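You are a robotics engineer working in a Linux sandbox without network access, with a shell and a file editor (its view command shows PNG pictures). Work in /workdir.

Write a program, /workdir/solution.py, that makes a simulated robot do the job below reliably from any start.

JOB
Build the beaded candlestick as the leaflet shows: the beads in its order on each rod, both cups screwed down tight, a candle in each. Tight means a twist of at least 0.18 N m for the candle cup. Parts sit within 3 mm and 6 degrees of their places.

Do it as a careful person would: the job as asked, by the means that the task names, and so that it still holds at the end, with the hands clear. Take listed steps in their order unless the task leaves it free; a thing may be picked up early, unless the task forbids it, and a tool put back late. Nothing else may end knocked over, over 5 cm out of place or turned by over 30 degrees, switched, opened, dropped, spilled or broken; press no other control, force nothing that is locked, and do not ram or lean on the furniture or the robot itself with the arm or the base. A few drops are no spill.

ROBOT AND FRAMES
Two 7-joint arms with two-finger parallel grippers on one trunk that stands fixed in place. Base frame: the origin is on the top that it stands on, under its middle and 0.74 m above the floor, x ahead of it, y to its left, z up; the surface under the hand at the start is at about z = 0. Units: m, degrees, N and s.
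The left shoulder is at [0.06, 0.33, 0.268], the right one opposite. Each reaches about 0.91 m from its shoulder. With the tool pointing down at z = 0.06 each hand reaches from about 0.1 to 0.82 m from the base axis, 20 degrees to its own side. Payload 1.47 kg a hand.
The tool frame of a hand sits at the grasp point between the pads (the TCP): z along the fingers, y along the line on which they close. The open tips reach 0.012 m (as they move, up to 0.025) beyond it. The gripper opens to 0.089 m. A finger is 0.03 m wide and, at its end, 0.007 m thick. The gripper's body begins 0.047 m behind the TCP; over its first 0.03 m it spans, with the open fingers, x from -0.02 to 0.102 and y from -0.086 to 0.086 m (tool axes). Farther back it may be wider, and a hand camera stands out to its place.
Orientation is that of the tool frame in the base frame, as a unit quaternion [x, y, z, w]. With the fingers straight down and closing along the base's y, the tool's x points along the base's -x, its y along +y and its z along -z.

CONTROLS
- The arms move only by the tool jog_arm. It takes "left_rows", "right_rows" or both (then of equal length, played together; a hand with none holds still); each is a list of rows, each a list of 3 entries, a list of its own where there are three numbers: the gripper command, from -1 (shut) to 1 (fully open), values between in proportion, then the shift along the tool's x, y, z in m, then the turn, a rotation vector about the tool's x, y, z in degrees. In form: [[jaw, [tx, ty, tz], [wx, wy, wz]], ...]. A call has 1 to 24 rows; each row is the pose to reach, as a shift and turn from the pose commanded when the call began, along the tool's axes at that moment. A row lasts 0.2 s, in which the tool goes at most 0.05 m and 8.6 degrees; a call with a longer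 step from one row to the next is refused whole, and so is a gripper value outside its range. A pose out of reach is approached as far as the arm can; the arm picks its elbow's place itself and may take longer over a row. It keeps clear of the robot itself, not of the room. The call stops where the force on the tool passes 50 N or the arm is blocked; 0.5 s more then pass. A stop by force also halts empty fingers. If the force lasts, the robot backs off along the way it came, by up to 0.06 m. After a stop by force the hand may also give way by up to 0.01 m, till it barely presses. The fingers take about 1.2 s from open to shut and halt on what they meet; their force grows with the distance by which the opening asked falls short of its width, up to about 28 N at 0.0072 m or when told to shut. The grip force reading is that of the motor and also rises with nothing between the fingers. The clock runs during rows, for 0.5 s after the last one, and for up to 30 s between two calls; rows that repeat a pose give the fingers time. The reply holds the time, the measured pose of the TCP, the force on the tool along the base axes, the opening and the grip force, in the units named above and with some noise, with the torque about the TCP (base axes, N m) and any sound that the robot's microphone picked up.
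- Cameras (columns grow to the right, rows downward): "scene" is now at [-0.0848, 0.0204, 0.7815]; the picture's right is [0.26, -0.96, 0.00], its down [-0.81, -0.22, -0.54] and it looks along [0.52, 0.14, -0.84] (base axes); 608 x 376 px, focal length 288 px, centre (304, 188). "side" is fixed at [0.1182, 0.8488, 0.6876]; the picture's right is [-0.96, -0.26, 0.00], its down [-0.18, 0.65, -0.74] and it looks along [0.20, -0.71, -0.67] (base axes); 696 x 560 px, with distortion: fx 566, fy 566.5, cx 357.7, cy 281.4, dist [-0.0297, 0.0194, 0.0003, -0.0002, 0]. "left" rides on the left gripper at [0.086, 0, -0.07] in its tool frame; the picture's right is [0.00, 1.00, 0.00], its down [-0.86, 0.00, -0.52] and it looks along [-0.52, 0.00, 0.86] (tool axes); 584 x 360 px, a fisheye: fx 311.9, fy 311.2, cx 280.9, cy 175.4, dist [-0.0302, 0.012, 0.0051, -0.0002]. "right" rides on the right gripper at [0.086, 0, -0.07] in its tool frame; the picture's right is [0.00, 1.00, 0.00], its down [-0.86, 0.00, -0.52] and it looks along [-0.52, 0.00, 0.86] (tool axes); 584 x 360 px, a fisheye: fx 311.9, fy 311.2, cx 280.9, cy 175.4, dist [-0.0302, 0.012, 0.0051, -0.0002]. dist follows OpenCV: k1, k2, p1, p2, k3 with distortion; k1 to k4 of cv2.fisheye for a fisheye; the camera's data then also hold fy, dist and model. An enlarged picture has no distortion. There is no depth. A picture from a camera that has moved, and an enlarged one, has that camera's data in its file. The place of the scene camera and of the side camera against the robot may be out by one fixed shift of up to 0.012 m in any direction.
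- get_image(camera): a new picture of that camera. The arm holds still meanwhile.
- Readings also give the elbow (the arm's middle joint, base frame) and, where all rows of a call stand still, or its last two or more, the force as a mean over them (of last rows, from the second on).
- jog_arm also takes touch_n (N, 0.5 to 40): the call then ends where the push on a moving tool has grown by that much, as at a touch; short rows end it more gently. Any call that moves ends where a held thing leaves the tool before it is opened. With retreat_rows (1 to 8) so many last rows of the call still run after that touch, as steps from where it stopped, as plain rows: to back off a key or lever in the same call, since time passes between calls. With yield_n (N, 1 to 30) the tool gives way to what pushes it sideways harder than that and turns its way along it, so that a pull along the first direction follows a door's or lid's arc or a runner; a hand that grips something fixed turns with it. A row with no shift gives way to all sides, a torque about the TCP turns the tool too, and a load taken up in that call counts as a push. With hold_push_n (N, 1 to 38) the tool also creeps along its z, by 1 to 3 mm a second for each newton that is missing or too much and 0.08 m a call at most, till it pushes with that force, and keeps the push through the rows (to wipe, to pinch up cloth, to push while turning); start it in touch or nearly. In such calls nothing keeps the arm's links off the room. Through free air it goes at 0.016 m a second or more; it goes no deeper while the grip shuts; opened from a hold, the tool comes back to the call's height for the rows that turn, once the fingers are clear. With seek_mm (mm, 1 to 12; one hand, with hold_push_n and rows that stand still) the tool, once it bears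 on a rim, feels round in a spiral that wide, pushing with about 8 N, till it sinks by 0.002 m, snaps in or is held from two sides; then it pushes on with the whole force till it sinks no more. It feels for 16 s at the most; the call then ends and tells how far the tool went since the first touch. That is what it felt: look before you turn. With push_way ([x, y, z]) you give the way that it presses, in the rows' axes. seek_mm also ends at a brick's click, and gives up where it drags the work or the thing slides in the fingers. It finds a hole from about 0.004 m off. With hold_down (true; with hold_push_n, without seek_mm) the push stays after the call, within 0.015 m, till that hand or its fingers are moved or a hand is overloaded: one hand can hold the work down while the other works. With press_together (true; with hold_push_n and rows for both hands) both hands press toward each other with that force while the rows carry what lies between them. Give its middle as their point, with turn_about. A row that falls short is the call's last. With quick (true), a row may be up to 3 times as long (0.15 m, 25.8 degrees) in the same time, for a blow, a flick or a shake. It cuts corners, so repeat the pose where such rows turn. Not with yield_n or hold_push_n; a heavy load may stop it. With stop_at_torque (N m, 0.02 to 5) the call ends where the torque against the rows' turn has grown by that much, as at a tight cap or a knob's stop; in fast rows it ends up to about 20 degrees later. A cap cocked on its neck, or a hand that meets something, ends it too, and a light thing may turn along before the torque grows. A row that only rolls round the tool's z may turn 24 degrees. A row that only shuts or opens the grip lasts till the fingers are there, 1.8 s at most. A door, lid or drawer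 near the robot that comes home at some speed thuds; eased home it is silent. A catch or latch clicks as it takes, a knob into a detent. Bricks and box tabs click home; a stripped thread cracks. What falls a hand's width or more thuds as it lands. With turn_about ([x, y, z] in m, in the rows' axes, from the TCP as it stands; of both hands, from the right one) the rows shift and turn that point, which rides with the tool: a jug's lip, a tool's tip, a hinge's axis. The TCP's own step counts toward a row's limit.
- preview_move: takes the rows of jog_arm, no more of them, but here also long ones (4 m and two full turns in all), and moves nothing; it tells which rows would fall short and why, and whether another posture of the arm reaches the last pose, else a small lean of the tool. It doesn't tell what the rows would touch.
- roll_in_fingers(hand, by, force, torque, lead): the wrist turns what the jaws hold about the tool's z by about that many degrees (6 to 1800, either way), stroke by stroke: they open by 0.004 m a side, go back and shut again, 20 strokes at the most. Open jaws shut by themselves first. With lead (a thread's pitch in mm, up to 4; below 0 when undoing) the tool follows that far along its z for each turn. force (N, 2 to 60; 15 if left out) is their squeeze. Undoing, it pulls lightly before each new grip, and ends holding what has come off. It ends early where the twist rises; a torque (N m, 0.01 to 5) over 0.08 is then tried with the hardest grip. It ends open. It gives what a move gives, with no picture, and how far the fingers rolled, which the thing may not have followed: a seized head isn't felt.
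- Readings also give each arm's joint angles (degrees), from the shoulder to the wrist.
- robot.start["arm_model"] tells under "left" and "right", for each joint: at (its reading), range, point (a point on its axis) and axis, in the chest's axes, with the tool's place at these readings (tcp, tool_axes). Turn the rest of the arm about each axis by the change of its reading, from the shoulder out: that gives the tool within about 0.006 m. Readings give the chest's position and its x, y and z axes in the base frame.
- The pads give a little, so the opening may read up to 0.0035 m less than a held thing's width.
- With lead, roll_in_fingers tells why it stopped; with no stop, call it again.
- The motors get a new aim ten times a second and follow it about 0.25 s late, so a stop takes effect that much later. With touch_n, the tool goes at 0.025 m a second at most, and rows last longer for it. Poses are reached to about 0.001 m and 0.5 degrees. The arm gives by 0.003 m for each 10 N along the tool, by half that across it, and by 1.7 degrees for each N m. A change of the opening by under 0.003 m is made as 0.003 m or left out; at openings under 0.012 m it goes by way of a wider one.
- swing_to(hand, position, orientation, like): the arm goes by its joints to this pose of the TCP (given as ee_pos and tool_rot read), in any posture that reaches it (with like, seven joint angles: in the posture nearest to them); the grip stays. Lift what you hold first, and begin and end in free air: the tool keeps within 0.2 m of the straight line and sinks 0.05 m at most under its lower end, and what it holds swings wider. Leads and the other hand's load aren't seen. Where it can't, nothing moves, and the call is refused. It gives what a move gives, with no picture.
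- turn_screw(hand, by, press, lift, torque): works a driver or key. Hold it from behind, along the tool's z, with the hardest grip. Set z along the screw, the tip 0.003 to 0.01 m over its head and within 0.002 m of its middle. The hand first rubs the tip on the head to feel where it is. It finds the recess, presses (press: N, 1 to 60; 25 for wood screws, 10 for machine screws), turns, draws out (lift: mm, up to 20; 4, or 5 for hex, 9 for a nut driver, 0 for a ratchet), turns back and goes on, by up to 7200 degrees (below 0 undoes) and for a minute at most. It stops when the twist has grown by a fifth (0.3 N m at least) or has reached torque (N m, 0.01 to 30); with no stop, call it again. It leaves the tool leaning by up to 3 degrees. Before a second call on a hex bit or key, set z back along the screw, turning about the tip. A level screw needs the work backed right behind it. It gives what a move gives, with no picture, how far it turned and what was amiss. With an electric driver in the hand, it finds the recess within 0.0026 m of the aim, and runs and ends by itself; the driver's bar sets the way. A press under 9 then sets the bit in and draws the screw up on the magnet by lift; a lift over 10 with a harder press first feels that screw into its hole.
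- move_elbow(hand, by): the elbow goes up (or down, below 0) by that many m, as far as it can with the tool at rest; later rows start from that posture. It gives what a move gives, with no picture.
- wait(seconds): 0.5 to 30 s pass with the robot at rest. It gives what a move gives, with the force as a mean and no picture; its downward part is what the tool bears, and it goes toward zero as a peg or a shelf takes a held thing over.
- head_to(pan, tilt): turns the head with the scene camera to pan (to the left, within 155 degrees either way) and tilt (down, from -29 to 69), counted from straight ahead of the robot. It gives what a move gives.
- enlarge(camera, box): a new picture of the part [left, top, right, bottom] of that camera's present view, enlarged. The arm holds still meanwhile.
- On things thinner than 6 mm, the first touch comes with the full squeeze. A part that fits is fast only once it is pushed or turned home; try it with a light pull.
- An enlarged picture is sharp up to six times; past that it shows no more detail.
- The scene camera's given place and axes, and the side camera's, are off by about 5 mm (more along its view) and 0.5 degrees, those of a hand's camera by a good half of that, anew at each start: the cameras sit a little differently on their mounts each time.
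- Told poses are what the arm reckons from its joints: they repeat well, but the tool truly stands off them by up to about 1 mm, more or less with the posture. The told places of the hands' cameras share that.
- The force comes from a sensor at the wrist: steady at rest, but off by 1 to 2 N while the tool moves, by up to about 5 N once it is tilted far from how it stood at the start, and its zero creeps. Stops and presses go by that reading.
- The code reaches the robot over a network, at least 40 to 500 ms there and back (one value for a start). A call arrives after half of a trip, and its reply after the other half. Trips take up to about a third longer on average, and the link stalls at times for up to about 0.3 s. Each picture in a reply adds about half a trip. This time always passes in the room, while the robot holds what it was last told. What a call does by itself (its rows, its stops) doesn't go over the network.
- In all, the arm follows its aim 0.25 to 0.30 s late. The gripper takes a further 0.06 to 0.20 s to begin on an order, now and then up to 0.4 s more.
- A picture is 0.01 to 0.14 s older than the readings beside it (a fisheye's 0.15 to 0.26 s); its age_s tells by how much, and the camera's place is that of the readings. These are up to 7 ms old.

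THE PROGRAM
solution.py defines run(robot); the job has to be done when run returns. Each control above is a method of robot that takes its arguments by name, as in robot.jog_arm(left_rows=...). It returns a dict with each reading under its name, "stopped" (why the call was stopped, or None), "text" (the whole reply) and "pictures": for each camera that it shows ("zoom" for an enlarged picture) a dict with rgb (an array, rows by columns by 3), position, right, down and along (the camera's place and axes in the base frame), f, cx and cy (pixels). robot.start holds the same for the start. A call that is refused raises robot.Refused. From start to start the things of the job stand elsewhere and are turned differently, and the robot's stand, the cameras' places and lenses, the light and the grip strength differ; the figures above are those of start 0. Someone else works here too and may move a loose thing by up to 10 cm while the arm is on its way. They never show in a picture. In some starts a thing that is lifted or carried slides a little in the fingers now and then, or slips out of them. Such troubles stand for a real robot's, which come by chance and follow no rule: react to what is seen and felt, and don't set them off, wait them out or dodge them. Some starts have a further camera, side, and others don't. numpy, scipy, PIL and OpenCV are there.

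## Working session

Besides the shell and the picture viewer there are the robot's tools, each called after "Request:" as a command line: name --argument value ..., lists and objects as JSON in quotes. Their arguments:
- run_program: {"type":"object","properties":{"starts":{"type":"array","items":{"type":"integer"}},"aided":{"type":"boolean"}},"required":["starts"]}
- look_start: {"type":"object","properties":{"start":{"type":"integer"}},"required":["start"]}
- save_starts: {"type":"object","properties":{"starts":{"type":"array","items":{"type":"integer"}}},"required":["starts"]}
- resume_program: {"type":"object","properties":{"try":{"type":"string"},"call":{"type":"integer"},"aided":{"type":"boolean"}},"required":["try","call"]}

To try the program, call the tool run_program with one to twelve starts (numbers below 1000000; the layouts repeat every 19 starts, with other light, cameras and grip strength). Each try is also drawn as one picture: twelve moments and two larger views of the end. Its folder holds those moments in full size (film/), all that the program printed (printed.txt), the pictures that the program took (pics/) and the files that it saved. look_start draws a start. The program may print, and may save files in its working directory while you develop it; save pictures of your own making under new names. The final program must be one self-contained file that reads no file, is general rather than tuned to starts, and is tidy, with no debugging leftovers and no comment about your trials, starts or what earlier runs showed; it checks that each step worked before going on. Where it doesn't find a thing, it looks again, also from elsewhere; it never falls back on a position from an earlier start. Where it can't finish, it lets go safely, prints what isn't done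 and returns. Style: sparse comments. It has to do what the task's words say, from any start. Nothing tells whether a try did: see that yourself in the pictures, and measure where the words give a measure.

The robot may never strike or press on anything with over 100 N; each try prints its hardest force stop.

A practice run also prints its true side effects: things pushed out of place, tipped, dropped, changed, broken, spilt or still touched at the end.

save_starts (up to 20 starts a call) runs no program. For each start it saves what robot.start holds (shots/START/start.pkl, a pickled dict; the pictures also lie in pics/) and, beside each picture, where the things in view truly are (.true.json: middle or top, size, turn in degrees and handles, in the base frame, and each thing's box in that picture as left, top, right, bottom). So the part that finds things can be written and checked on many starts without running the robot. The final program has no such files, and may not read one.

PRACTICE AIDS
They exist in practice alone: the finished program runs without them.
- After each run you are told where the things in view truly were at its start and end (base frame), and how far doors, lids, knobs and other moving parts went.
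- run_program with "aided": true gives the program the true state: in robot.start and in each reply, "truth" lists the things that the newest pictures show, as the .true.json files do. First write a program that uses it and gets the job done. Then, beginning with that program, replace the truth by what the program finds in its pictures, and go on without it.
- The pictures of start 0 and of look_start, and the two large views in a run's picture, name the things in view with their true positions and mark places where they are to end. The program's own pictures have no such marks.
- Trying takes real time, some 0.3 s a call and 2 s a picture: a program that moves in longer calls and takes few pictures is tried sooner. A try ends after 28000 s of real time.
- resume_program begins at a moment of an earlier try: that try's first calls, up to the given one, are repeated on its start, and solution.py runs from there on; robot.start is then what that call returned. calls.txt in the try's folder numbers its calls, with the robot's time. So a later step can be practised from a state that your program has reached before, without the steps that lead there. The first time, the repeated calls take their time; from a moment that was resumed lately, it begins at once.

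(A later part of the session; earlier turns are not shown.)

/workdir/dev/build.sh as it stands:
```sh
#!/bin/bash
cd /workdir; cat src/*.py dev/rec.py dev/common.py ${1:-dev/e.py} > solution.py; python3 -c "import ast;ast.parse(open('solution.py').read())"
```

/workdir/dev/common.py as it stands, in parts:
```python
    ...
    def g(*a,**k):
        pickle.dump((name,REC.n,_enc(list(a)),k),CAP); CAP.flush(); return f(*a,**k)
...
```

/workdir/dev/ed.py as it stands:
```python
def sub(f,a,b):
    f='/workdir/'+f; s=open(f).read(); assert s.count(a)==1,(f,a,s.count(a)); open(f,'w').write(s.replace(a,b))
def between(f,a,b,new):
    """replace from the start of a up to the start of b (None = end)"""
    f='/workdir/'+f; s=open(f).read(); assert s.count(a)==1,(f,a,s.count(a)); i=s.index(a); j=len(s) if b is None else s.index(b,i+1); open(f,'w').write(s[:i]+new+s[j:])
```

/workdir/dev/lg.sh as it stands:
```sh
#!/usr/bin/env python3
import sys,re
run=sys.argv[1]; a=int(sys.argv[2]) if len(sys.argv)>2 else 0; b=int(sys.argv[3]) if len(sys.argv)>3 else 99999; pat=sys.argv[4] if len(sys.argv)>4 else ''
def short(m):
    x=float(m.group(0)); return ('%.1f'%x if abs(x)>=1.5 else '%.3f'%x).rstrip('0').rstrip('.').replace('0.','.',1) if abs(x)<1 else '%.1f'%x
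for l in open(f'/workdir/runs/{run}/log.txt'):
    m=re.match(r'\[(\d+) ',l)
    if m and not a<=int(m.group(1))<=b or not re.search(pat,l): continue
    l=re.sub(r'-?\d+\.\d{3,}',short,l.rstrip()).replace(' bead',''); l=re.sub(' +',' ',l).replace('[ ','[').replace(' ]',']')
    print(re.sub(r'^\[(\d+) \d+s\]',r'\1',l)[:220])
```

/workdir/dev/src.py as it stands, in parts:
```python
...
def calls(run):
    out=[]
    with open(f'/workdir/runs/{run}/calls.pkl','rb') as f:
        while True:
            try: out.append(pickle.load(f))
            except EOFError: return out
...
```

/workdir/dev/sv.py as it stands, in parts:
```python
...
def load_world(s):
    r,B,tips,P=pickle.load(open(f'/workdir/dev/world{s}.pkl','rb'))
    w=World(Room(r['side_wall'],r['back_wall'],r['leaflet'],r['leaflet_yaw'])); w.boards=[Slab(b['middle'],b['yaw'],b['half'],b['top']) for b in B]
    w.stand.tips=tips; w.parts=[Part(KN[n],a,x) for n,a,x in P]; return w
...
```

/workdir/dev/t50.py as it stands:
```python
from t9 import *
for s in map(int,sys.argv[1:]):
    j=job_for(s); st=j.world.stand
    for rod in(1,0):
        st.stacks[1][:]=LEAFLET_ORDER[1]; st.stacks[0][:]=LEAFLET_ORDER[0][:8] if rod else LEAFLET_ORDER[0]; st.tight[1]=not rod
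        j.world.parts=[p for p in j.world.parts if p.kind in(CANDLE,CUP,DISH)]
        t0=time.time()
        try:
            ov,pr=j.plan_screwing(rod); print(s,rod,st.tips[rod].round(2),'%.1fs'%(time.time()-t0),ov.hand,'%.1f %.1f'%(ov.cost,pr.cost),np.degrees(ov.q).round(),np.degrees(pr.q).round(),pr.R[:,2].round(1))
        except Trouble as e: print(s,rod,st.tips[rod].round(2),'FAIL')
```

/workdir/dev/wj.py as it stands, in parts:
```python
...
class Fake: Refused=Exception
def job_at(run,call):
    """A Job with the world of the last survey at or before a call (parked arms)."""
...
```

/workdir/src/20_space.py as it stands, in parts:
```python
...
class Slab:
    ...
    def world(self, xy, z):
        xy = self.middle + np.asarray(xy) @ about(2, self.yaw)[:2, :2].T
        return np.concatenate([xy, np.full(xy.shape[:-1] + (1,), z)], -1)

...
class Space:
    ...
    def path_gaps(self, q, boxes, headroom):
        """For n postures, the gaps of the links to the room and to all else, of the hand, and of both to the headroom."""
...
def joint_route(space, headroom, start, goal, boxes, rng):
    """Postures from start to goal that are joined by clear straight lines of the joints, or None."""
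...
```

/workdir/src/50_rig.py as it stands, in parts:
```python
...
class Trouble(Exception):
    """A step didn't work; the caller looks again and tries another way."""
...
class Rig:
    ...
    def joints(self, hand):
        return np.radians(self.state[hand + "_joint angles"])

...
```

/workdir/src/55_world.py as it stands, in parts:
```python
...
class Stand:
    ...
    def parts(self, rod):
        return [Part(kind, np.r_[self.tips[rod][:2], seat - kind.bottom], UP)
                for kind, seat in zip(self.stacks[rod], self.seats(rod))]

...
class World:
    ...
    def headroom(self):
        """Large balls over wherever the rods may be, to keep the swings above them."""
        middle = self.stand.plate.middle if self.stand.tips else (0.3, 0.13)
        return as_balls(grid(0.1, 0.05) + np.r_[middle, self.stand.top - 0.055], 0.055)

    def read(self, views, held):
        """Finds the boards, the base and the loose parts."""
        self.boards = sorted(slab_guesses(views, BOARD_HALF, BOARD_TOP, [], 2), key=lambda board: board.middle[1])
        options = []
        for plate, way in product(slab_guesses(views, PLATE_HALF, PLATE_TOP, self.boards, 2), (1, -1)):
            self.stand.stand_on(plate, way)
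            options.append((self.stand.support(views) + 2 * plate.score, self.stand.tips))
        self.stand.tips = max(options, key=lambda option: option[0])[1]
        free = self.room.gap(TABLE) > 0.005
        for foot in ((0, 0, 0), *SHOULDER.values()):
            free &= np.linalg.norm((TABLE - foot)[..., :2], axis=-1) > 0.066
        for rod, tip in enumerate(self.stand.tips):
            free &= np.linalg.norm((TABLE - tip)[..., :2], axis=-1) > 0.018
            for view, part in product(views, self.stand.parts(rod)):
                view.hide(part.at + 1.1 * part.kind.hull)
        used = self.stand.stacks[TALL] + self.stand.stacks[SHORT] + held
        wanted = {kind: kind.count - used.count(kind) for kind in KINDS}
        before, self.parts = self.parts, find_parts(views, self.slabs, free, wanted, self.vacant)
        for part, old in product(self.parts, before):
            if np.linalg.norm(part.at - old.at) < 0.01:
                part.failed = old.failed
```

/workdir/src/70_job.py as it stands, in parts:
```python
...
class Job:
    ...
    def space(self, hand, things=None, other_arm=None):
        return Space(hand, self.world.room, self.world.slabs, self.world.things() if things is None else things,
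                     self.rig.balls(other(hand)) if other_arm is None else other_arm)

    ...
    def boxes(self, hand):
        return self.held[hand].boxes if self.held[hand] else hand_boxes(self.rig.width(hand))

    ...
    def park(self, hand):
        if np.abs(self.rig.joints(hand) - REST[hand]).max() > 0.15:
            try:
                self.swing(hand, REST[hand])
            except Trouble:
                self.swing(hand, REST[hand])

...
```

```bash
cd /workdir/dev && cat > t45.py <<'EOF'
from wj import *
import os
# first right-arm park: route elbows
runs=[f'025_start{s}' if s>=10 else f'015_start{s}' for s in range(19)]+[r for r in sorted(os.listdir('/workdir/runs')) if r[:3] in('028','029','030') and os.path.isdir('/workdir/runs/'+r)]
for run in runs:
    s=int(run.split('start')[1])
    f=Fake(); f.start=calls(run)[0][2]; j=Job(f)
    if run[:3]!='015': room=job_at(run,999).world.room
    else: room=load_world(s).room
    room.side_wall+=0.012
    j.world=World(room); out=[]
    def swing(hand,q):
        sp=j.space(hand); r=joint_route(sp,j.world.headroom(),j.rig.joints(hand),q,j.boxes(hand),j.rig.rng)
        if r is None: out.append('none'); raise Trouble()
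        Q=np.vstack([np.linspace(a,b,20) for a,b in zip(r,r[1:])]); g=sp.path_gaps(Q,j.boxes(hand),j.world.headroom())
        out.append((len(r),(1000*g[0]).round()[:3].tolist(),(1000*g.min(0)).round()[:3].tolist(),'q2 %.0f'%np.degrees(Q[:,1].min())))
        j.rig.state={**j.rig.state,hand+'_joint angles':np.degrees(q)}
    j.swing=swing
    t0=time.time()
    for h in('right','left'):
        try: j.park(h)
        except Trouble as e: out.append('FAIL')
    print(s,'%.1fs wall %.3f'%(time.time()-t0,room.side_wall),out)
EOF
export OMP_NUM_THREADS=1 OPENBLAS_NUM_THREADS=1; time python3 t45.py
```

```text
0 0.1s wall -0.513 [(2, [4.0, 12.0, 30.0], [4.0, 12.0, 30.0], 'q2 -40'), (3, [40.0, 48.0, 30.0], [33.0, 41.0, 30.0], 'q2 -46')]
1 0.0s wall -0.463 [(2, [-9.0, -1.0, 30.0], [-9.0, -1.0, 30.0], 'q2 -40'), (3, [37.0, 45.0, 30.0], [22.0, 30.0, 30.0], 'q2 -39')]
2 0.1s wall -0.467 [(3, [-5.0, 3.0, 30.0], [-5.0, 3.0, 30.0], 'q2 -40'), (4, [-5.0, 3.0, 30.0], [-5.0, 3.0, 30.0], 'q2 -46')]
3 0.0s wall -0.515 [(2, [-6.0, 2.0, 30.0], [-6.0, 2.0, 30.0], 'q2 -40'), (3, [54.0, 62.0, 30.0], [26.0, 34.0, 30.0], 'q2 -39')]
4 0.2s wall -0.515 [(2, [-5.0, 3.0, 30.0], [-5.0, 3.0, 30.0], 'q2 -42'), (3, [22.0, 30.0, 30.0], [22.0, 30.0, 30.0], 'q2 -39')]
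5 0.2s wall -0.513 [(3, [-9.0, -1.0, 30.0], [-9.0, -1.0, 30.0], 'q2 -40'), (4, [6.0, 14.0, 3.0], [6.0, 14.0, 3.0], 'q2 -46')]
6 0.1s wall -0.465 [(2, [-6.0, 2.0, 30.0], [-6.0, 2.0, 30.0], 'q2 -40'), (4, [54.0, 62.0, 30.0], [24.0, 32.0, 30.0], 'q2 -39')]
7 0.1s wall -0.469 [(3, [-0.0, 8.0, 30.0], [-0.0, 8.0, 30.0], 'q2 -40'), (4, [-3.0, 5.0, 30.0], [-3.0, 5.0, 30.0], 'q2 -39')]
8 0.1s wall -0.465 [(3, [3.0, 11.0, 30.0], [3.0, 11.0, 30.0], 'q2 -40'), (3, [9.0, 17.0, 30.0], [9.0, 17.0, 30.0], 'q2 -39')]
9 0.2s wall -0.513 [(3, [-19.0, -11.0, 30.0], [-19.0, -11.0, 30.0], 'q2 -40'), (3, [33.0, 41.0, 30.0], [29.0, 37.0, 30.0], 'q2 -39')]
10 0.2s wall -0.515 [(3, [-11.0, -3.0, 30.0], [-11.0, -3.0, 30.0], 'q2 -40'), (3, [20.0, 28.0, 30.0], [20.0, 28.0, 30.0], 'q2 -39')]
11 0.1s wall -0.511 [(3, [-16.0, -8.0, 30.0], [-16.0, -8.0, 30.0], 'q2 -40'), (4, [19.0, 27.0, 30.0], [19.0, 27.0, 30.0], 'q2 -46')]
12 0.1s wall -0.465 [(3, [-2.0, 6.0, 30.0], [-2.0, 6.0, 30.0], 'q2 -40'), (3, [29.0, 37.0, 30.0], [29.0, 37.0, 30.0], 'q2 -39')]
13 0.1s wall -0.443 [(3, [-25.0, -17.0, 30.0], [-25.0, -17.0, 30.0], 'q2 -40'), (3, [30.0, 38.0, 30.0], [28.0, 36.0, 30.0], 'q2 -39')]
14 0.1s wall -0.439 [(3, [-29.0, -21.0, 30.0], [-29.0, -21.0, 30.0], 'q2 -40'), (4, [31.0, 39.0, 30.0], [31.0, 39.0, 30.0], 'q2 -46')]
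15 0.0s wall -0.465 [(3, [-7.0, 1.0, 30.0], [-7.0, 1.0, 30.0], 'q2 -40'), (2, [54.0, 62.0, 30.0], [26.0, 34.0, 30.0], 'q2 -39')]
16 0.1s wall -0.429 [(3, [-15.0, -7.0, 30.0], [-15.0, -7.0, 30.0], 'q2 -40'), (3, [-7.0, 1.0, 30.0], [-7.0, 1.0, 30.0], 'q2 -46')]
17 0.1s wall -0.467 [(3, [-6.0, 2.0, 30.0], [-6.0, 2.0, 30.0], 'q2 -40'), (3, [54.0, 62.0, 30.0], [27.0, 35.0, 30.0], 'q2 -39')]
18 0.1s wall -0.517 [(2, [14.0, 22.0, 4.0], [14.0, 22.0, 4.0], 'q2 -40'), (3, [55.0, 63.0, 30.0], [31.0, 39.0, 30.0], 'q2 -39')]
24 0.1s wall -0.513 [(2, [-15.0, -7.0, 30.0], [-15.0, -7.0, 30.0], 'q2 -40'), (3, [25.0, 33.0, 30.0], [25.0, 33.0, 30.0], 'q2 -39')]
25 0.1s wall -0.467 [(3, [0.0, 8.0, 30.0], [0.0, 8.0, 30.0], 'q2 -40'), (4, [6.0, 14.0, 30.0], [6.0, 14.0, 30.0], 'q2 -46')]
26 0.1s wall -0.467 [(3, [1.0, 9.0, 30.0], [1.0, 9.0, 30.0], 'q2 -40'), (3, [57.0, 65.0, 30.0], [35.0, 43.0, 30.0], 'q2 -39')]
27 0.1s wall -0.463 [(3, [16.0, 24.0, 30.0], [16.0, 24.0, 30.0], 'q2 -40'), (3, [31.0, 39.0, 30.0], [31.0, 39.0, 30.0], 'q2 -39')]
29 0.2s wall -0.511 [(2, [41.0, 49.0, 30.0], [34.0, 42.0, 30.0], 'q2 -40'), (3, [29.0, 37.0, 30.0], [25.0, 33.0, 30.0], 'q2 -39')]
30 0.1s wall -0.513 [(3, [36.0, 44.0, 30.0], [31.0, 39.0, 30.0], 'q2 -64'), (3, [10.0, 18.0, 30.0], [10.0, 18.0, 30.0], 'q2 -39')]
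31 0.1s wall -0.463 [(3, [-5.0, 3.0, 30.0], [-5.0, 3.0, 30.0], 'q2 -40'), (3, [-7.0, 1.0, 30.0], [-7.0, 1.0, 30.0], 'q2 -39')]
32 0.1s wall -0.467 [(3, [0.0, 8.0, 30.0], [0.0, 8.0, 30.0], 'q2 -40'), (4, [32.0, 40.0, 30.0], [32.0, 40.0, 30.0], 'q2 -46')]
33 0.0s wall -0.463 [(2, [-11.0, -3.0, 30.0], [-11.0, -3.0, 30.0], 'q2 -40'), (3, [35.0, 43.0, 30.0], [22.0, 30.0, 30.0], 'q2 -39')]Traceback (most recent call last):
  File "/workdir/dev/t45.py", line 8, in <module>
    if run[:3]!='015': room=job_at(run,999).world.room
                            ~~~~~~^^^^^^^^^
  File "/workdir/dev/wj.py", line 6, in job_at
    n,i,a,k=[it for it in c.items if it[0]=='world' and it[1]<=call][-1]; room,boards,tips,parts=c.dec(a)
            ~~~~~~~~~~~~~~~~~~~~~~~~~~~~~~~~~~~~~~~~~~~~~~~~~~~~~~~~^^^^
IndexError: list index out of range

real	0m4.895s
user	0m4.670s
sys	0m0.182s
```

```bash
cd /workdir && cat > /tmp/e3.py <<'EOF'
import sys; sys.path.insert(0,'dev')
from ed import *
sub('src/55_world.py','''        for part, old in product(self.parts, before):
            if np.linalg.norm(part.at - old.at) < 0.01:
                part.failed = old.failed
''','''        for (i, part), old in product(enumerate(self.parts), before):
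            apart = np.linalg.norm(part.at - old.at)
            if apart < 0.003 and old.seen_closely and old.kind is part.kind:
                self.parts[i] = old
            elif apart < 0.01:
                part.failed = old.failed
''')
EOF
python3 /tmp/e3.py; cd dev; export OMP_NUM_THREADS=1 OPENBLAS_NUM_THREADS=1; (python3 t9.py 0 1 2 3 4 5 6 7 8 9 > /tmp/t9a.txt 2>&1 &) ; timeout 570 python3 t9.py 10 11 12 13 14 15 16 17 18 > /tmp/t9b.txt 2>&1; cat /tmp/t9a.txt /tmp/t9b.txt | cut -c1-420
```

```text
0 16s n20 miss [] weak [] | spac fall 87 [l 0.5 0.7] | cup direct 3.5 rough 2.1  | cup tight [l 0.4 0.6]
1 13s n20 miss [] weak [] [l 3.9 0.6] | cup direct 4.6 rough 1.4  | cup tight [l 0.4 0.6]
2 15s n20 miss [] weak [] [r 0.6 1.0] [l 0.4 0.6]
3 14s n20 miss [('spacer bead', [0.224, -0.187, 0.006])] weak [] | spac fall 87 | spac direct None rough None [(array([0.067, 0.004, 0.01 ]), array([-0. ,  1. ,  0.2]))] WAY [] [l 0.3 0.6] [l 0.4 0.6]
4 14s n20 miss [] weak [] | spac fall 87 [l 0.4 0.6] [r 0.5 0.6] | cand direct None rough 0.9 
5 14s n20 miss [] weak [] | spac direct None rough 4.3  | spac direct None rough None [(array([0.141, 0.278, 0.01 ]), array([-0.7, -0.1,  0.7]))] WAY ['candle'] [l 0.4 0.8] | cup direct None rough 0.8  [r 0.6 0.6]
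6 13s n20 miss [] weak [] | spac fall 87 [l 0.6 0.6] | cup direct 3.3 rough 0.6  [l 0.6 0.6]
7 17s n20 miss [] weak [] | spac fall 87 [r 0.6 0.8] | cup direct 4.3 rough 1.8  | cup tight [r 0.6 0.6] | cand direct None rough 0.8 
8 15s n20 miss [] weak [] [l 0.4 0.6] [l 0.4 0.8]
10 19s n20 miss [] weak [] | spac fall 87 | disc direct None rough None [(array([0.143, 0.377, 0.011]), array([-0.7, -0. ,  0.7]))] WAY [] [r 0.5 0.6] | cup direct 3.6 rough 1.7  [l 0.4 0.6]
11 14s n20 miss [] weak [] | spac fall 87 [l 0.3 0.6] [l 0.4 0.6]
12 14s n20 miss [] weak [] [l 0.3 0.9] [l 0.4 0.8]
13 14s n20 miss [] weak [] [l 0.4 0.6] [r 0.7 1.1]
14 18s n20 miss [] weak [] | smal direct None rough 3.9  [l 4.6 0.6] [l 0.4 0.6]
15 13s n20 miss [] weak [] | spac fall 87 [r 0.6 0.6] [l 0.6 0.8] | cand direct None rough 1.5 
16 16s n20 miss [('spacer bead', [0.305, 0.0, 0.015])] weak [('spacer bead', array([0.25, 0.57, 0.01]), np.float64(0.35))] | spac direct 3.3 rough 2.7  [r 0.6 0.7] [l 2.6 1.1]
17 17s n20 miss [] weak [] | spac fall 87 | roun direct 4.1 rough 1.6  | roun tight | roun direct None rough 3.0  [r 0.7 0.7] | cup direct 4.5 rough 1.4  | cup tight [r 0.6 0.7]
18 17s n20 miss [] weak [] | cup direct None rough 0.5  [r 0.6 1.0] | cup direct None rough 1.3  [l 0.4 0.6]
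```

```bash
cd /workdir; tail -1 /tmp/t9a.txt | cut -c1-300; for r in runs/030_start*; do [ -d $r ] && echo $r && dev/lg.sh $(basename $r) 0 9999 "screw " | head -3; done; cd dev; export OMP_NUM_THREADS=1 OPENBLAS_NUM_THREADS=1; python3 t50.py 1 14 16 2 13
```

```text
9 14s n20 miss [] weak [] | spac fall 87 [l 0.4 0.5] [l 0.4 0.5]
runs/030_start19
483 screw right [25.2 11.3 27.2 101.4 -5.5 68.5 -6.] press [.364 .122 .034] [-.527 -.614 -.588] [-1.7 23.2 -3.4 110.1 35.6 91.5 -60.]
620 screw left [37.8 -27.0 5.6 133.6 2.6 73.3 12.] press [.362 .041 .041] [-.255 .768 -.588] [-52.9 11.9 66.9 137.0 53.3 58.0 -132.]
runs/030_start20
545 screw left [48.5 -59.9 -1.2 157.4 -1.1 82.5 -12.] press [.288 .077 .037] [-.585 .325 -.743] [21.1 20.7 11.7 105.8 32.8 78.5 -42.]
710 screw right [39.1 -1.6 27.2 109.7 .769 71.8 6.] press [.257 .173 .034] [-.436 -.682 -.588] [-18.0 2.6 .588 138.3 31.4 86.2 -66.]
runs/030_start21
runs/030_start22
491 screw left [29.0 -38.1 1.7 147.1 1.1 71.0 -0.] press [.336 .117 .034] [-.343 .733 -.588] [-10.5 13.6 35.8 130.1 58.55 57.6 -42.]
592 screw right [56.8 16.8 -2.7 86.7 .809 76.5 -6.] press [.359 .198 .034] [-.447 -.674 -.588] [-3.1 20.9 -15.0 113.9 34.5 94.2 114.]
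runs/030_start23
592 screw left [40.3 -45.6 3.5 151.2 2.6 74.3 12.] press [.241 .073 .037] [-.346 .573 -.743] [-1.3 -11.4 33.0 143.9 57.4 62.2 144.]
677 screw right [41.9 -13.2 26.7 120.4 6.2 71.5 6.] press [.28 .176 .037] [-.569 -.352 -.743] [16.9 5.2 -15.8 124.4 22.5 88.2 -66.]
runs/030_start24
669 screw left [91.1 -46.7 -24.9 148.5 -18.4 76.1 -12.] press [.235 .048 .034] [-.532 .61 -.588] [-34.6 10.3 56.6 136.4 46.2 67.5 -48.]
815 screw right [68.8 -3.5 -9.1 112.0 -.587 71.5 0.] press [.183 .134 .041] [-.613 -.528 -.588] [25.9 -2.0 -28.4 142.1 29.5 87.0 24.]
runs/030_start32
697 screw left [47.4 -40.2 1.2 148.4 .797 71.9 -12.] press [.283 .092 .034] [-.44 .679 -.588] [-32.3 15.4 57.9 133.7 49.4 58.6 -42.]
777 screw right [70.4 15.2 7.3 89.0 -2.0 75.9 -12.] press [.174 .161 .041] [.808 .031 -.588] [99.7 -26.1 40.6 161.0 -19.8 80.8 -36.]
789 screw right [70.3 15.3 7.5 88.9 -2.0 75.9 -12.] press [.175 .161 .041] [.809 .026 -.588] [100.7 -26.3 40.1 161.3 -19.8 80.8 -36.]
runs/030_start33
545 screw left [48.9 -63.5 -2.4 158.5 -2.2 84.9 -12.] press [.284 .09 .037] [-.587 .322 -.743] [26.86 21.2 6.9 104.6 34.7 78.8 -42.]
627 screw left [46.7 -39.6 2.1 142.1 1.4 77.5 -12.] press [.283 .086 .034] [-.43 .685 -.588] [11.8 7.9 10.8 133.9 58.3 66.9 -48.]
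runs/030_start35
544 screw left [58.3 -46.9 -8.7 151.5 -6.6 75.1 -6.] press [.202 .104 .034] [-.426 .688 -.588] [48.8 -3.5 -17.3 147.6 66.1 60.8 -48.]
554 screw left [58.2 -46.9 -8.5 151.6 -6.4 75.1 -6.] press [.201 .103 .034] [-.422 0.69 -.588] [45.9 -3.9 -14.3 148.1 66.4 60.7 -48.]
653 screw left [64.72 -58.7 2.6 151.0 2.3 87.7 6.] press [.268 .118 .037] [-.341 .576 -.743] [58.7 -1.6 -21.9 136.1 53.7 54.7 -30.]
1 1 [0.2  0.19 0.14] 2.0s left 3.9 0.6 [ 49. -61.  -3. 158.  -3.  83. -12.] [  3.  24.  33. 106.  26.  75. -36.] [-0.6  0.3 -0.7]
1 0 [0.25 0.11 0.17] 2.4s left 0.4 0.6 [ 46. -37.   3. 141.   2.  77. -12.] [  2.   7.  19. 135.  58.  66. -48.] [-0.4  0.7 -0.6]
14 1 [0.19 0.2  0.14] 1.9s left 4.6 0.6 [ 49. -63.  -2. 158.  -2.  85. -12.] [  4.  24.  33. 106.  26.  74. -36.] [-0.6  0.3 -0.7]
14 0 [0.24 0.11 0.17] 2.2s left 0.4 0.6 [ 57. -39.  -5. 141.  -3.  77.  -6.] [  1.   6.  21. 136.  58.  66. -48.] [-0.4  0.7 -0.6]
16 1 [0.23 0.15 0.14] 1.8s right 0.6 0.7 [ 51.   7.  20. 106.  -3.  67.  12.] [ 29. -15. -55. 151.  21.  82. -60.] [-0.4 -0.7 -0.6]
16 0 [0.13 0.14 0.17] 2.3s left 2.6 1.1 [ 65. -58.   3. 151.   2.  87.   6.] [ 49.  -3. -17. 147.  66.  61. -48.] [-0.4  0.7 -0.6]
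2 1 [0.17 0.18 0.14] 2.1s right 0.6 1.0 [ 73.   9.   5. 103.  -1.  68. -12.] [136. -18.  19. 159. -23.  85.  66.] [ 0.8 -0.1 -0.6]
2 0 [0.27 0.16 0.17] 2.4s left 0.4 0.6 [ 45. -42.  -5. 143.  -4.  79.  12.] [  9.  25.  30. 104.  30.  69. -30.] [-0.5  0.4 -0.7]
13 1 [0.24 0.12 0.14] 2.0s left 0.4 0.6 [ 47. -39.   1. 148.   1.  71. -12.] [ -3.   7.  26. 136.  56.  66. -48.] [-0.4  0.7 -0.6]
13 0 [0.19 0.2  0.17] 2.7s right 0.7 1.1 [ 68.  14.  10.  91.  -2.  75. -12.] [ 90. -46. -83. 134. -12.  83. 150.] [-0.6 -0.4 -0.7]
```

```bash
cd /workdir && dev/build.sh && cp -r src /tmp/src_031
```

```text
(no output)
```

Request:
run_program --starts '[51,40,43,54,28,34,36,37,48]' --aided true

```text
start 51: the program ran to its end; ended at 2333 s after 840 calls; force stops 0; side effects: none; picture: runs/031_start51/film.png
truly, at the start (base frame, m): candlestick base middle [0.216, 0.163, 0.086], turned -57.0 degrees; spacer bead middle [0.26, 0.459, 0.015], turned 116.0 degrees; round bead middle [0.205, -0.091, 0.021], turned -158.0 degrees; disc bead middle [0.397, 0.43, 0.011], turned 122.0 degrees; barrel bead middle [0.306, -0.065, 0.023], turned -106.0 degrees; disc bead middle [0.189, 0.378, 0.012], turned 109.0 degrees; round bead middle [0.415, -0.106, 0.013], turned 84.0 degrees; small bead middle [0.351, 0.369, 0.019], turned -156.0 degrees; spacer bead middle [0.385, -0.06, 0.015], turned 166.0 degrees; drip dish middle [0.203, 0.534, 0.014], turned 70.0 degrees; beeswax candle middle [0.348, 0.461, 0.047], turned 175.0 degrees; spacer bead middle [0.333, 0.271, 0.006], turned -86.0 degrees; barrel bead middle [0.254, -0.072, 0.023], turned -126.0 degrees; disc bead middle [0.295, 0.387, 0.015], turned -90.0 degrees; small bead middle [0.326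, 0.133, 0.01], turned -84.0 degrees; round bead middle [0.211, 0.274, 0.013], turned 2.0 degrees
truly, at the end (base frame, m): candlestick base middle [0.216, 0.164, 0.086], turned -57.0 degrees; spacer bead middle [0.243, 0.122, 0.023], turned 29.0 degrees; round bead middle [0.189, 0.206, 0.041], turned 104.0 degrees; disc bead middle [0.189, 0.205, 0.099], turned -28.0 degrees; barrel bead middle [0.244, 0.122, 0.043], turned 16.0 degrees; disc bead middle [0.189, 0.206, 0.059], turned 98.0 degrees; round bead middle [0.189, 0.205, 0.117], turned 112.0 degrees; small bead middle [0.243, 0.122, 0.078], turned 172.0 degrees; spacer bead middle [0.189, 0.205, 0.023], turned 68.0 degrees; drip dish middle [0.243, 0.122, 0.129], turned -54.0 degrees; beeswax candle middle [0.189, 0.206, 0.216], turned 67.0 degrees; spacer bead middle [0.243, 0.122, 0.118], turned -119.0 degrees; barrel bead middle [0.188, 0.205, 0.079], turned -28.0 degrees; disc bead middle [0.243, 0.122, 0.063], turned -167.0 degrees; small bead middle [0.188, 0.205, 0.138], turned -68.0 degrees; round bead middle [0.243, 0.122, 0.1], turned -153.0 degrees
tall rod: done
short rod: done
calls 840 t 2332.8 real 2184

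start 40: the program ran to its end; ended at 1890 s after 672 calls; force stops 0; side effects: none; picture: runs/031_start40/film.png
truly, at the start (base frame, m): candlestick base middle [0.222, 0.17, 0.086], turned 173.0 degrees; spacer bead middle [0.247, 0.462, 0.015], turned -17.0 degrees; round bead middle [0.235, 0.02, 0.021], turned 176.0 degrees; disc bead middle [0.312, 0.53, 0.015], turned -149.0 degrees; barrel bead middle [0.225, -0.083, 0.023], turned 12.0 degrees; disc bead middle [0.351, 0.371, 0.015], turned 168.0 degrees; round bead middle [0.372, -0.137, 0.021], turned 43.0 degrees; small bead middle [0.355, 0.482, 0.019], turned 8.0 degrees; spacer bead middle [0.321, -0.228, 0.015], turned -155.0 degrees; drip dish middle [0.223, 0.541, 0.014], turned -57.0 degrees; beeswax candle middle [0.202, 0.415, 0.047], turned -85.0 degrees; spacer bead middle [0.371, 0.302, 0.015], turned 96.0 degrees; barrel bead middle [0.224, -0.029, 0.023], turned 53.0 degrees; disc bead middle [0.296, 0.443, 0.015], turned -126.0 degrees; small bead middle [0.316, 0.268, 0.01], turned -40.0 degrees; round bead middle [0.295, 0.33, 0.021], turned -90.0 degrees
truly, at the end (base frame, m): candlestick base middle [0.22, 0.17, 0.086], turned 174.0 degrees; spacer bead middle [0.27, 0.164, 0.154], turned -62.0 degrees; round bead middle [0.171, 0.175, 0.1], turned -115.0 degrees; disc bead middle [0.171, 0.175, 0.063], turned 161.0 degrees; barrel bead middle [0.171, 0.175, 0.043], turned -61.0 degrees; disc bead middle [0.27, 0.164, 0.099], turned 143.0 degrees; round bead middle [0.27, 0.164, 0.117], turned 127.0 degrees; small bead middle [0.27, 0.164, 0.138], turned -53.0 degrees; spacer bead middle [0.27, 0.164, 0.023], turned -99.0 degrees; drip dish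 middle [0.17, 0.175, 0.129], turned 58.0 degrees; beeswax candle middle [0.17, 0.175, 0.18], turned -98.0 degrees; spacer bead middle [0.17, 0.175, 0.118], turned -135.0 degrees; barrel bead middle [0.269, 0.164, 0.079], turned 31.0 degrees; disc bead middle [0.27, 0.164, 0.059], turned 138.0 degrees; small bead middle [0.17, 0.175, 0.078], turned -42.0 degrees; round bead middle [0.27, 0.163, 0.041], turned -127.0 degrees
tall rod: done
short rod: done
calls 672 t 1890.2 real 1971

start 43: the program ran to its end; ended at 3695 s after 1201 calls; force stops 0; side effects: none; picture: runs/031_start43/film.png
truly, at the start (base frame, m): candlestick base middle [0.245, 0.08, 0.086], turned 161.0 degrees; spacer bead middle [0.141, 0.278, 0.01], turned 73.0 degrees; round bead middle [0.161, -0.087, 0.021], turned -46.0 degrees; disc bead middle [0.243, 0.354, 0.015], turned -64.0 degrees; barrel bead middle [0.145, -0.136, 0.023], turned -38.0 degrees; disc bead middle [0.298, 0.517, 0.011], turned 93.0 degrees; round bead middle [0.254, -0.268, 0.021], turned -67.0 degrees; small bead middle [0.293, 0.389, 0.019], turned 106.0 degrees; spacer bead middle [0.332, 0.001, 0.006], turned -70.0 degrees; drip dish middle [0.187, 0.468, 0.014], turned -90.0 degrees; beeswax candle middle [0.192, 0.302, 0.047], turned -26.0 degrees; spacer bead middle [0.139, 0.403, 0.01], turned -76.0 degrees; barrel bead middle [0.147, -0.026, 0.023], turned 93.0 degrees; disc bead middle [0.322, 0.346, 0.015], turned -28.0 degrees; small bead middle [0.164, 0.221, 0.01], turned 8.0 degrees; round bead middle [0.232, 0.229, 0.012], turned 167.0 degrees
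truly, at the end (base frame, m): candlestick base middle [0.262, 0.102, 0.086], turned 151.0 degrees; spacer bead middle [0.305, 0.077, 0.154], turned -12.0 degrees; round bead middle [0.306, 0.078, 0.041], turned 64.0 degrees; disc bead middle [0.306, 0.077, 0.099], turned -163.0 degrees; barrel bead middle [0.306, 0.078, 0.079], turned -4.0 degrees; disc bead middle [0.218, 0.127, 0.063], turned -152.0 degrees; round bead middle [0.305, 0.078, 0.117], turned -35.0 degrees; small bead middle [0.219, 0.127, 0.078], turned 40.0 degrees; spacer bead middle [0.305, 0.078, 0.023], turned -48.0 degrees; drip dish middle [0.219, 0.127, 0.129], turned -169.0 degrees; beeswax candle middle [0.3, 0.181, 0.038], turned 33.0 degrees; spacer bead middle [0.218, 0.127, 0.118], turned -175.0 degrees; barrel bead middle [0.218, 0.127, 0.043], turned 154.0 degrees; disc bead middle [0.305, 0.078, 0.059], turned -62.0 degrees; small bead middle [0.305, 0.077, 0.138], turned -60.0 degrees; round bead middle [0.218, 0.126, 0.1], turned -138.0 degrees
Stopped: no clear way for the arm
tall rod: not done: dish, cup, candle
short rod: not done: tightening the cup, candle
calls 1201 t 3695.2 real 3852

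start 54: the program ran to its end; ended at 1893 s after 677 calls; force stops 0; side effects: none; picture: runs/031_start54/film.png
truly, at the start (base frame, m): candlestick base middle [0.182, 0.145, 0.086], turned 2.0 degrees; spacer bead middle [0.222, 0.514, 0.015], turned -6.0 degrees; round bead middle [0.164, -0.031, 0.021], turned 139.0 degrees; disc bead middle [0.292, 0.566, 0.011], turned -179.0 degrees; barrel bead middle [0.192, -0.09, 0.023], turned -134.0 degrees; disc bead middle [0.198, 0.404, 0.015], turned 46.0 degrees; round bead middle [0.388, -0.139, 0.012], turned 20.0 degrees; small bead middle [0.285, 0.357, 0.019], turned 165.0 degrees; spacer bead middle [0.305, 0.0, 0.015], turned -90.0 degrees; drip dish middle [0.158, 0.525, 0.014], turned -144.0 degrees; beeswax candle middle [0.245, 0.611, 0.011], turned -180.0 degrees; spacer bead middle [0.175, 0.353, 0.015], turned 140.0 degrees; barrel bead middle [0.153, 0.014, 0.023], turned 85.0 degrees; disc bead middle [0.319, 0.476, 0.015], turned 115.0 degrees; small bead middle [0.206, 0.309, 0.019], turned 179.0 degrees; round bead middle [0.245, 0.33, 0.021], turned -90.0 degrees
truly, at the end (base frame, m): candlestick base middle [0.178, 0.142, 0.086], turned 2.0 degrees; spacer bead middle [0.228, 0.145, 0.118], turned -97.0 degrees; round bead middle [0.128, 0.14, 0.117], turned 133.0 degrees; disc bead middle [0.129, 0.14, 0.059], turned -152.0 degrees; barrel bead middle [0.228, 0.144, 0.043], turned -163.0 degrees; disc bead middle [0.128, 0.14, 0.099], turned 19.0 degrees; round bead middle [0.129, 0.14, 0.041], turned 56.0 degrees; small bead middle [0.228, 0.144, 0.078], turned 150.0 degrees; spacer bead middle [0.129, 0.14, 0.023], turned -51.0 degrees; drip dish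 middle [0.228, 0.145, 0.129], turned 93.0 degrees; beeswax candle middle [0.128, 0.14, 0.216], turned 147.0 degrees; spacer bead middle [0.129, 0.14, 0.154], turned -166.0 degrees; barrel bead middle [0.129, 0.14, 0.079], turned 108.0 degrees; disc bead middle [0.228, 0.144, 0.063], turned 17.0 degrees; small bead middle [0.128, 0.14, 0.138], turned -97.0 degrees; round bead middle [0.228, 0.144, 0.1], turned -108.0 degrees
tall rod: done
short rod: done
calls 677 t 1892.7 real 1974

start 28: the program ran to its end; ended at 2577 s after 1062 calls; force stops 0; side effects: none; picture: runs/031_start28/film.png
truly, at the start (base frame, m): candlestick base middle [0.271, 0.11, 0.086], turned -104.0 degrees; spacer bead middle [0.185, 0.296, 0.006], turned -158.0 degrees; round bead middle [0.256, -0.055, 0.021], turned -86.0 degrees; disc bead middle [0.252, 0.388, 0.015], turned 50.0 degrees; barrel bead middle [0.235, -0.164, 0.023], turned -90.0 degrees; disc bead middle [0.235, 0.337, 0.015], turned -90.0 degrees; round bead middle [0.312, -0.182, 0.021], turned 11.0 degrees; small bead middle [0.382, 0.269, 0.019], turned 59.0 degrees; spacer bead middle [0.354, -0.129, 0.015], turned 169.0 degrees; drip dish middle [0.237, 0.468, 0.014], turned -90.0 degrees; beeswax candle middle [0.339, 0.556, 0.011], turned -179.0 degrees; spacer bead middle [0.381, 0.387, 0.015], turned -29.0 degrees; barrel bead middle [0.313, -0.084, 0.023], turned 34.0 degrees; disc bead middle [0.334, 0.338, 0.015], turned -159.0 degrees; small bead middle [0.227, 0.218, 0.01], turned 0.0 degrees; round bead middle [0.272, 0.224, 0.013], turned -170.0 degrees
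truly, at the end (base frame, m): candlestick base middle [0.396, 0.178, 0.086], turned -85.0 degrees; spacer bead middle [0.391, 0.228, 0.154], turned 150.0 degrees; round bead middle [0.392, 0.228, 0.041], turned 126.0 degrees; disc bead middle [0.391, 0.228, 0.099], turned -9.0 degrees; barrel bead middle [0.4, 0.128, 0.043], turned -71.0 degrees; disc bead middle [0.4, 0.128, 0.063], turned -117.0 degrees; round bead middle [0.4, 0.128, 0.1], turned 22.0 degrees; small bead middle [0.392, 0.228, 0.138], turned 65.0 degrees; spacer bead middle [0.4, 0.128, 0.023], turned -179.0 degrees; drip dish middle [0.39, 0.053, 0.005], turned -9.0 degrees; beeswax candle middle [0.319, 0.581, 0.011], turned 2.0 degrees; spacer bead middle [0.4, 0.128, 0.118], turned 173.0 degrees; barrel bead middle [0.392, 0.228, 0.079], turned 46.0 degrees; disc bead middle [0.392, 0.228, 0.059], turned 167.0 degrees; small bead middle [0.4, 0.128, 0.078], turned -38.0 degrees; round bead middle [0.391, 0.228, 0.117], turned -168.0 degrees
Stopped: no dish can be gripped
tall rod: not done: dish, cup, candle
short rod: not done: candle
calls 1062 t 2576.5 real 1948

start 34: the program ran to its end; ended at 2064 s after 734 calls; force stops 0; side effects: none; picture: runs/031_start34/film.png
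truly, at the start (base frame, m): candlestick base middle [0.291, 0.17, 0.086], turned -9.0 degrees; spacer bead middle [0.36, 0.604, 0.006], turned 76.0 degrees; round bead middle [0.262, 0.01, 0.021], turned -133.0 degrees; disc bead middle [0.355, 0.444, 0.015], turned -90.0 degrees; barrel bead middle [0.268, -0.035, 0.023], turned 165.0 degrees; disc bead middle [0.234, 0.406, 0.015], turned 18.0 degrees; round bead middle [0.109, 0.001, 0.012], turned -64.0 degrees; small bead middle [0.282, 0.386, 0.019], turned -166.0 degrees; spacer bead middle [0.365, 0.017, 0.015], turned -57.0 degrees; drip dish middle [0.216, 0.54, 0.014], turned -65.0 degrees; beeswax candle middle [0.146, 0.386, 0.01], turned 90.0 degrees; spacer bead middle [0.389, 0.305, 0.015], turned 95.0 degrees; barrel bead middle [0.288, -0.093, 0.023], turned -52.0 degrees; disc bead middle [0.374, 0.379, 0.015], turned 4.0 degrees; small bead middle [0.21, 0.262, 0.01], turned -134.0 degrees; round bead middle [0.324, 0.34, 0.021], turned -117.0 degrees
truly, at the end (base frame, m): candlestick base middle [0.295, 0.18, 0.086], turned -10.0 degrees; spacer bead middle [0.345, 0.172, 0.023], turned -9.0 degrees; round bead middle [0.345, 0.172, 0.1], turned 54.0 degrees; disc bead middle [0.246, 0.19, 0.059], turned -170.0 degrees; barrel bead middle [0.345, 0.172, 0.043], turned 165.0 degrees; disc bead middle [0.247, 0.19, 0.099], turned -142.0 degrees; round bead middle [0.247, 0.19, 0.041], turned -21.0 degrees; small bead middle [0.344, 0.172, 0.078], turned 134.0 degrees; spacer bead middle [0.246, 0.19, 0.154], turned -75.0 degrees; drip dish middle [0.345, 0.172, 0.129], turned -138.0 degrees; beeswax candle middle [0.247, 0.19, 0.216], turned 13.0 degrees; spacer bead middle [0.246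, 0.19, 0.023], turned 0.0 degrees; barrel bead middle [0.246, 0.19, 0.079], turned -142.0 degrees; disc bead middle [0.345, 0.172, 0.063], turned -39.0 degrees; small bead middle [0.246, 0.19, 0.138], turned -176.0 degrees; round bead middle [0.246, 0.19, 0.117], turned -136.0 degrees
tall rod: done
short rod: done
calls 734 t 2064.0 real 2103

start 36: the program ran to its end; ended at 2672 s after 910 calls; force stops 0; side effects: none; picture: runs/031_start36/film.png
truly, at the start (base frame, m): candlestick base middle [0.354, 0.16, 0.086], turned 127.0 degrees; spacer bead middle [0.256, 0.44, 0.015], turned -55.0 degrees; round bead middle [0.259, -0.068, 0.021], turned -47.0 degrees; disc bead middle [0.408, 0.303, 0.015], turned -77.0 degrees; barrel bead middle [0.285, -0.114, 0.023], turned -90.0 degrees; disc bead middle [0.447, 0.54, 0.011], turned -155.0 degrees; round bead middle [0.371, -0.188, 0.021], turned 64.0 degrees; small bead middle [0.333, 0.358, 0.019], turned 97.0 degrees; spacer bead middle [0.436, -0.029, 0.015], turned 25.0 degrees; drip dish middle [0.287, 0.518, 0.014], turned -90.0 degrees; beeswax candle middle [0.418, 0.411, 0.047], turned 68.0 degrees; spacer bead middle [0.408, 0.373, 0.015], turned 172.0 degrees; barrel bead middle [0.322, -0.105, 0.023], turned 95.0 degrees; disc bead middle [0.35, 0.424, 0.015], turned 45.0 degrees; small bead middle [0.267, 0.305, 0.019], turned -17.0 degrees; round bead middle [0.353, 0.246, 0.014], turned 44.0 degrees
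truly, at the end (base frame, m): candlestick base middle [0.265, 0.182, 0.086], turned 62.0 degrees; spacer bead middle [0.242, 0.138, 0.154], turned 179.0 degrees; round bead middle [0.241, 0.138, 0.041], turned 150.0 degrees; disc bead middle [0.242, 0.139, 0.059], turned -172.0 degrees; barrel bead middle [0.288, 0.226, 0.043], turned -151.0 degrees; disc bead middle [0.242, 0.138, 0.099], turned 40.0 degrees; round bead middle [0.288, 0.226, 0.1], turned -20.0 degrees; small bead middle [0.288, 0.226, 0.078], turned 0.0 degrees; spacer bead middle [0.288, 0.226, 0.118], turned -13.0 degrees; drip dish middle [0.241, 0.138, 0.165], turned 176.0 degrees; beeswax candle middle [0.288, 0.226, 0.18], turned 61.0 degrees; spacer bead middle [0.241, 0.138, 0.023], turned 46.0 degrees; barrel bead middle [0.242, 0.138, 0.079], turned 33.0 degrees; disc bead middle [0.288, 0.227, 0.063], turned -55.0 degrees; small bead middle [0.242, 0.138, 0.138], turned -83.0 degrees; round bead middle [0.242, 0.138, 0.117], turned -75.0 degrees
tall rod: done
short rod: done
calls 910 t 2672.3 real 2866

start 37: the program ran to its end; ended at 2263 s after 905 calls; force stops 0; side effects: none; picture: runs/031_start37/film.png
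truly, at the start (base frame, m): candlestick base middle [0.229, 0.152, 0.086], turned 153.0 degrees; spacer bead middle [0.417, 0.507, 0.006], turned 131.0 degrees; round bead middle [0.202, -0.042, 0.021], turned -69.0 degrees; disc bead middle [0.355, 0.394, 0.015], turned -90.0 degrees; barrel bead middle [0.233, -0.125, 0.023], turned 60.0 degrees; disc bead middle [0.388, 0.355, 0.015], turned -177.0 degrees; round bead middle [0.362, -0.132, 0.021], turned -9.0 degrees; small bead middle [0.402, 0.418, 0.01], turned -43.0 degrees; spacer bead middle [0.383, -0.279, 0.015], turned 176.0 degrees; drip dish middle [0.197, 0.467, 0.013], turned 81.0 degrees; beeswax candle middle [0.305, 0.556, 0.01], turned 0.0 degrees; spacer bead middle [0.215, 0.331, 0.015], turned -108.0 degrees; barrel bead middle [0.333, -0.061, 0.023], turned 32.0 degrees; disc bead middle [0.385, 0.289, 0.015], turned 7.0 degrees; small bead middle [0.251, 0.269, 0.019], turned -54.0 degrees; round bead middle [0.295, 0.28, 0.021], turned -90.0 degrees
truly, at the end (base frame, m): candlestick base middle [0.229, 0.155, 0.086], turned 154.0 degrees; spacer bead middle [0.274, 0.133, 0.154], turned 56.0 degrees; round bead middle [0.274, 0.133, 0.041], turned -134.0 degrees; disc bead middle [0.185, 0.177, 0.063], turned -168.0 degrees; barrel bead middle [0.184, 0.177, 0.043], turned 16.0 degrees; disc bead middle [0.274, 0.133, 0.059], turned 153.0 degrees; round bead middle [0.275, 0.132, 0.117], turned -77.0 degrees; small bead middle [0.274, 0.133, 0.138], turned -117.0 degrees; spacer bead middle [0.274, 0.132, 0.023], turned -85.0 degrees; drip dish middle [0.274, 0.132, 0.165], turned -10.0 degrees; beeswax candle middle [0.274, 0.132, 0.216], turned 174.0 degrees; spacer bead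 middle [0.184, 0.177, 0.118], turned -110.0 degrees; barrel bead middle [0.274, 0.133, 0.079], turned 43.0 degrees; disc bead middle [0.275, 0.132, 0.099], turned -9.0 degrees; small bead middle [0.184, 0.176, 0.078], turned -4.0 degrees; round bead middle [0.185, 0.176, 0.1], turned -92.0 degrees
tall rod: done
short rod: done
calls 905 t 2263.0 real 2035

start 48: the program ran to its end; ended at 1996 s after 711 calls; force stops 0; side effects: none; picture: runs/031_start48/film.png
truly, at the start (base frame, m): candlestick base middle [0.231, 0.085, 0.086], turned -154.0 degrees; spacer bead middle [0.249, 0.378, 0.015], turned 108.0 degrees; round bead middle [0.16, -0.058, 0.021], turned 25.0 degrees; disc bead middle [0.309, 0.418, 0.015], turned -18.0 degrees; barrel bead middle [0.206, -0.102, 0.023], turned -13.0 degrees; disc bead middle [0.331, 0.329, 0.015], turned -177.0 degrees; round bead middle [0.332, -0.141, 0.021], turned 18.0 degrees; small bead middle [0.314, 0.258, 0.019], turned -6.0 degrees; spacer bead middle [0.304, -0.093, 0.015], turned -41.0 degrees; drip dish middle [0.187, 0.468, 0.014], turned -90.0 degrees; beeswax candle middle [0.204, 0.344, 0.047], turned -75.0 degrees; spacer bead middle [0.293, 0.375, 0.015], turned -122.0 degrees; barrel bead middle [0.245, -0.107, 0.023], turned -90.0 degrees; disc bead middle [0.143, 0.379, 0.011], turned -60.0 degrees; small bead middle [0.172, 0.295, 0.019], turned -67.0 degrees; round bead middle [0.22, 0.163, 0.012], turned 92.0 degrees
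truly, at the end (base frame, m): candlestick base middle [0.234, 0.091, 0.086], turned -151.0 degrees; spacer bead middle [0.277, 0.115, 0.154], turned 55.0 degrees; round bead middle [0.19, 0.068, 0.1], turned 30.0 degrees; disc bead middle [0.277, 0.115, 0.059], turned -70.0 degrees; barrel bead middle [0.19, 0.068, 0.043], turned -28.0 degrees; disc bead middle [0.19, 0.068, 0.063], turned 142.0 degrees; round bead middle [0.278, 0.116, 0.117], turned 29.0 degrees; small bead middle [0.19, 0.068, 0.078], turned -54.0 degrees; spacer bead middle [0.19, 0.068, 0.023], turned -14.0 degrees; drip dish middle [0.19, 0.068, 0.129], turned 139.0 degrees; beeswax candle middle [0.19, 0.068, 0.18], turned -68.0 degrees; spacer bead middle [0.277, 0.116, 0.023], turned -143.0 degrees; barrel bead middle [0.278, 0.115, 0.079], turned -87.0 degrees; disc bead middle [0.277, 0.115, 0.099], turned -38.0 degrees; small bead middle [0.278, 0.116, 0.138], turned 17.0 degrees; round bead middle [0.278, 0.116, 0.041], turned 103.0 degrees
tall rod: done
short rod: done
calls 711 t 1996.2 real 2007
```

```bash
cd /workdir; for s in 51 40 43 54 28 34 36 37 48; do echo "== $s"; dev/lg.sh 031_start$s 0 9999 "TROUBLE|TEXT" | cut -c1-170 | grep -v "heard: thud" | head -40; done
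```

```text
== 51
189 TROUBLE the disc lies otherwise than it seemed
336 TROUBLE the round lies otherwise than it seemed
345 TROUBLE the round lies otherwise than it seemed
617 TEXT the right forearm leant on something, up to 50 N
617 TROUBLE the right hand was stopped: stopped in row 2 (right hand): the arm was blocked (forearm on something outside); the commanded pose is now the measured one
674 TROUBLE a cup was moved to get at it
== 40
62 TROUBLE the spacer lies otherwise than it seemed
491 TROUBLE no clear way for the arm
652 TROUBLE the candle can't be lowered as it is held
== 43
64 TROUBLE the spacer lies otherwise than it seemed
97 TROUBLE the spacer lies otherwise than it seemed
463 TROUBLE a candle was moved to get at it
506 TROUBLE a board was moved to get at a part
662 TROUBLE the cup didn't get tight
689 TROUBLE the cup didn't get tight
733 TROUBLE the cup didn't get tight
819 TROUBLE the cup didn't get tight
846 TROUBLE the cup didn't get tight
870 TROUBLE the cup didn't get tight
936 TROUBLE the cup didn't get tight
960 TROUBLE the cup didn't get tight
989 TROUBLE the cup didn't get tight
1054 TROUBLE the cup didn't get tight
1079 TROUBLE the cup didn't get tight
1091 TROUBLE no clear way for the arm
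1142 TROUBLE no clear way for the arm
1150 TROUBLE no clear way for the arm
1158 TROUBLE no clear way for the arm
== 54
161 TROUBLE the fingers didn't get round the disc
== 28
65 TROUBLE the spacer lies otherwise than it seemed
307 TROUBLE the round lies otherwise than it seemed
443 TROUBLE the dish doesn't show well in the fingers
456 TEXT stopped in row 3 (left hand): the held thing left the tool; the commanded pose is now the measured one
456 TROUBLE the dish slipped out of the fingers
458 TEXT stopped (left hand): the held thing left the tool; the commanded pose is now the measured one
628 TROUBLE the dish lies otherwise than it seemed
629 TROUBLE no dish can be gripped
678 TROUBLE the dish lies otherwise than it seemed
726 TROUBLE the dish lies otherwise than it seemed
727 TROUBLE no dish can be gripped
775 TROUBLE the dish lies otherwise than it seemed
814 TROUBLE no dish can be gripped
858 TROUBLE the dish lies otherwise than it seemed
859 TROUBLE no dish can be gripped
898 TROUBLE no dish can be gripped
941 TROUBLE the dish lies otherwise than it seemed
942 TROUBLE no dish can be gripped
980 TROUBLE no dish can be gripped
1023 TROUBLE the dish lies otherwise than it seemed
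1024 TROUBLE no dish can be gripped
== 34
312 TROUBLE the fingers missed the round
669 TROUBLE the candle lies otherwise than it seemed
== 36
85 TROUBLE the fingers didn't get round the spacer
479 TROUBLE a cup was moved to get at it
594 TROUBLE the cup didn't get tight
603 TROUBLE the cup isn't where it was
705 TROUBLE the fingers didn't get round the cup
724 TROUBLE a cup was moved to get at it
== 37
488 TROUBLE a cup was moved to get at it
534 TROUBLE the cup isn't where it was
585 TROUBLE no clear way for the arm
650 TROUBLE no clear way for the arm
745 TROUBLE a cup was moved to get at it
== 48
256 TROUBLE a board was moved to get at a part
```

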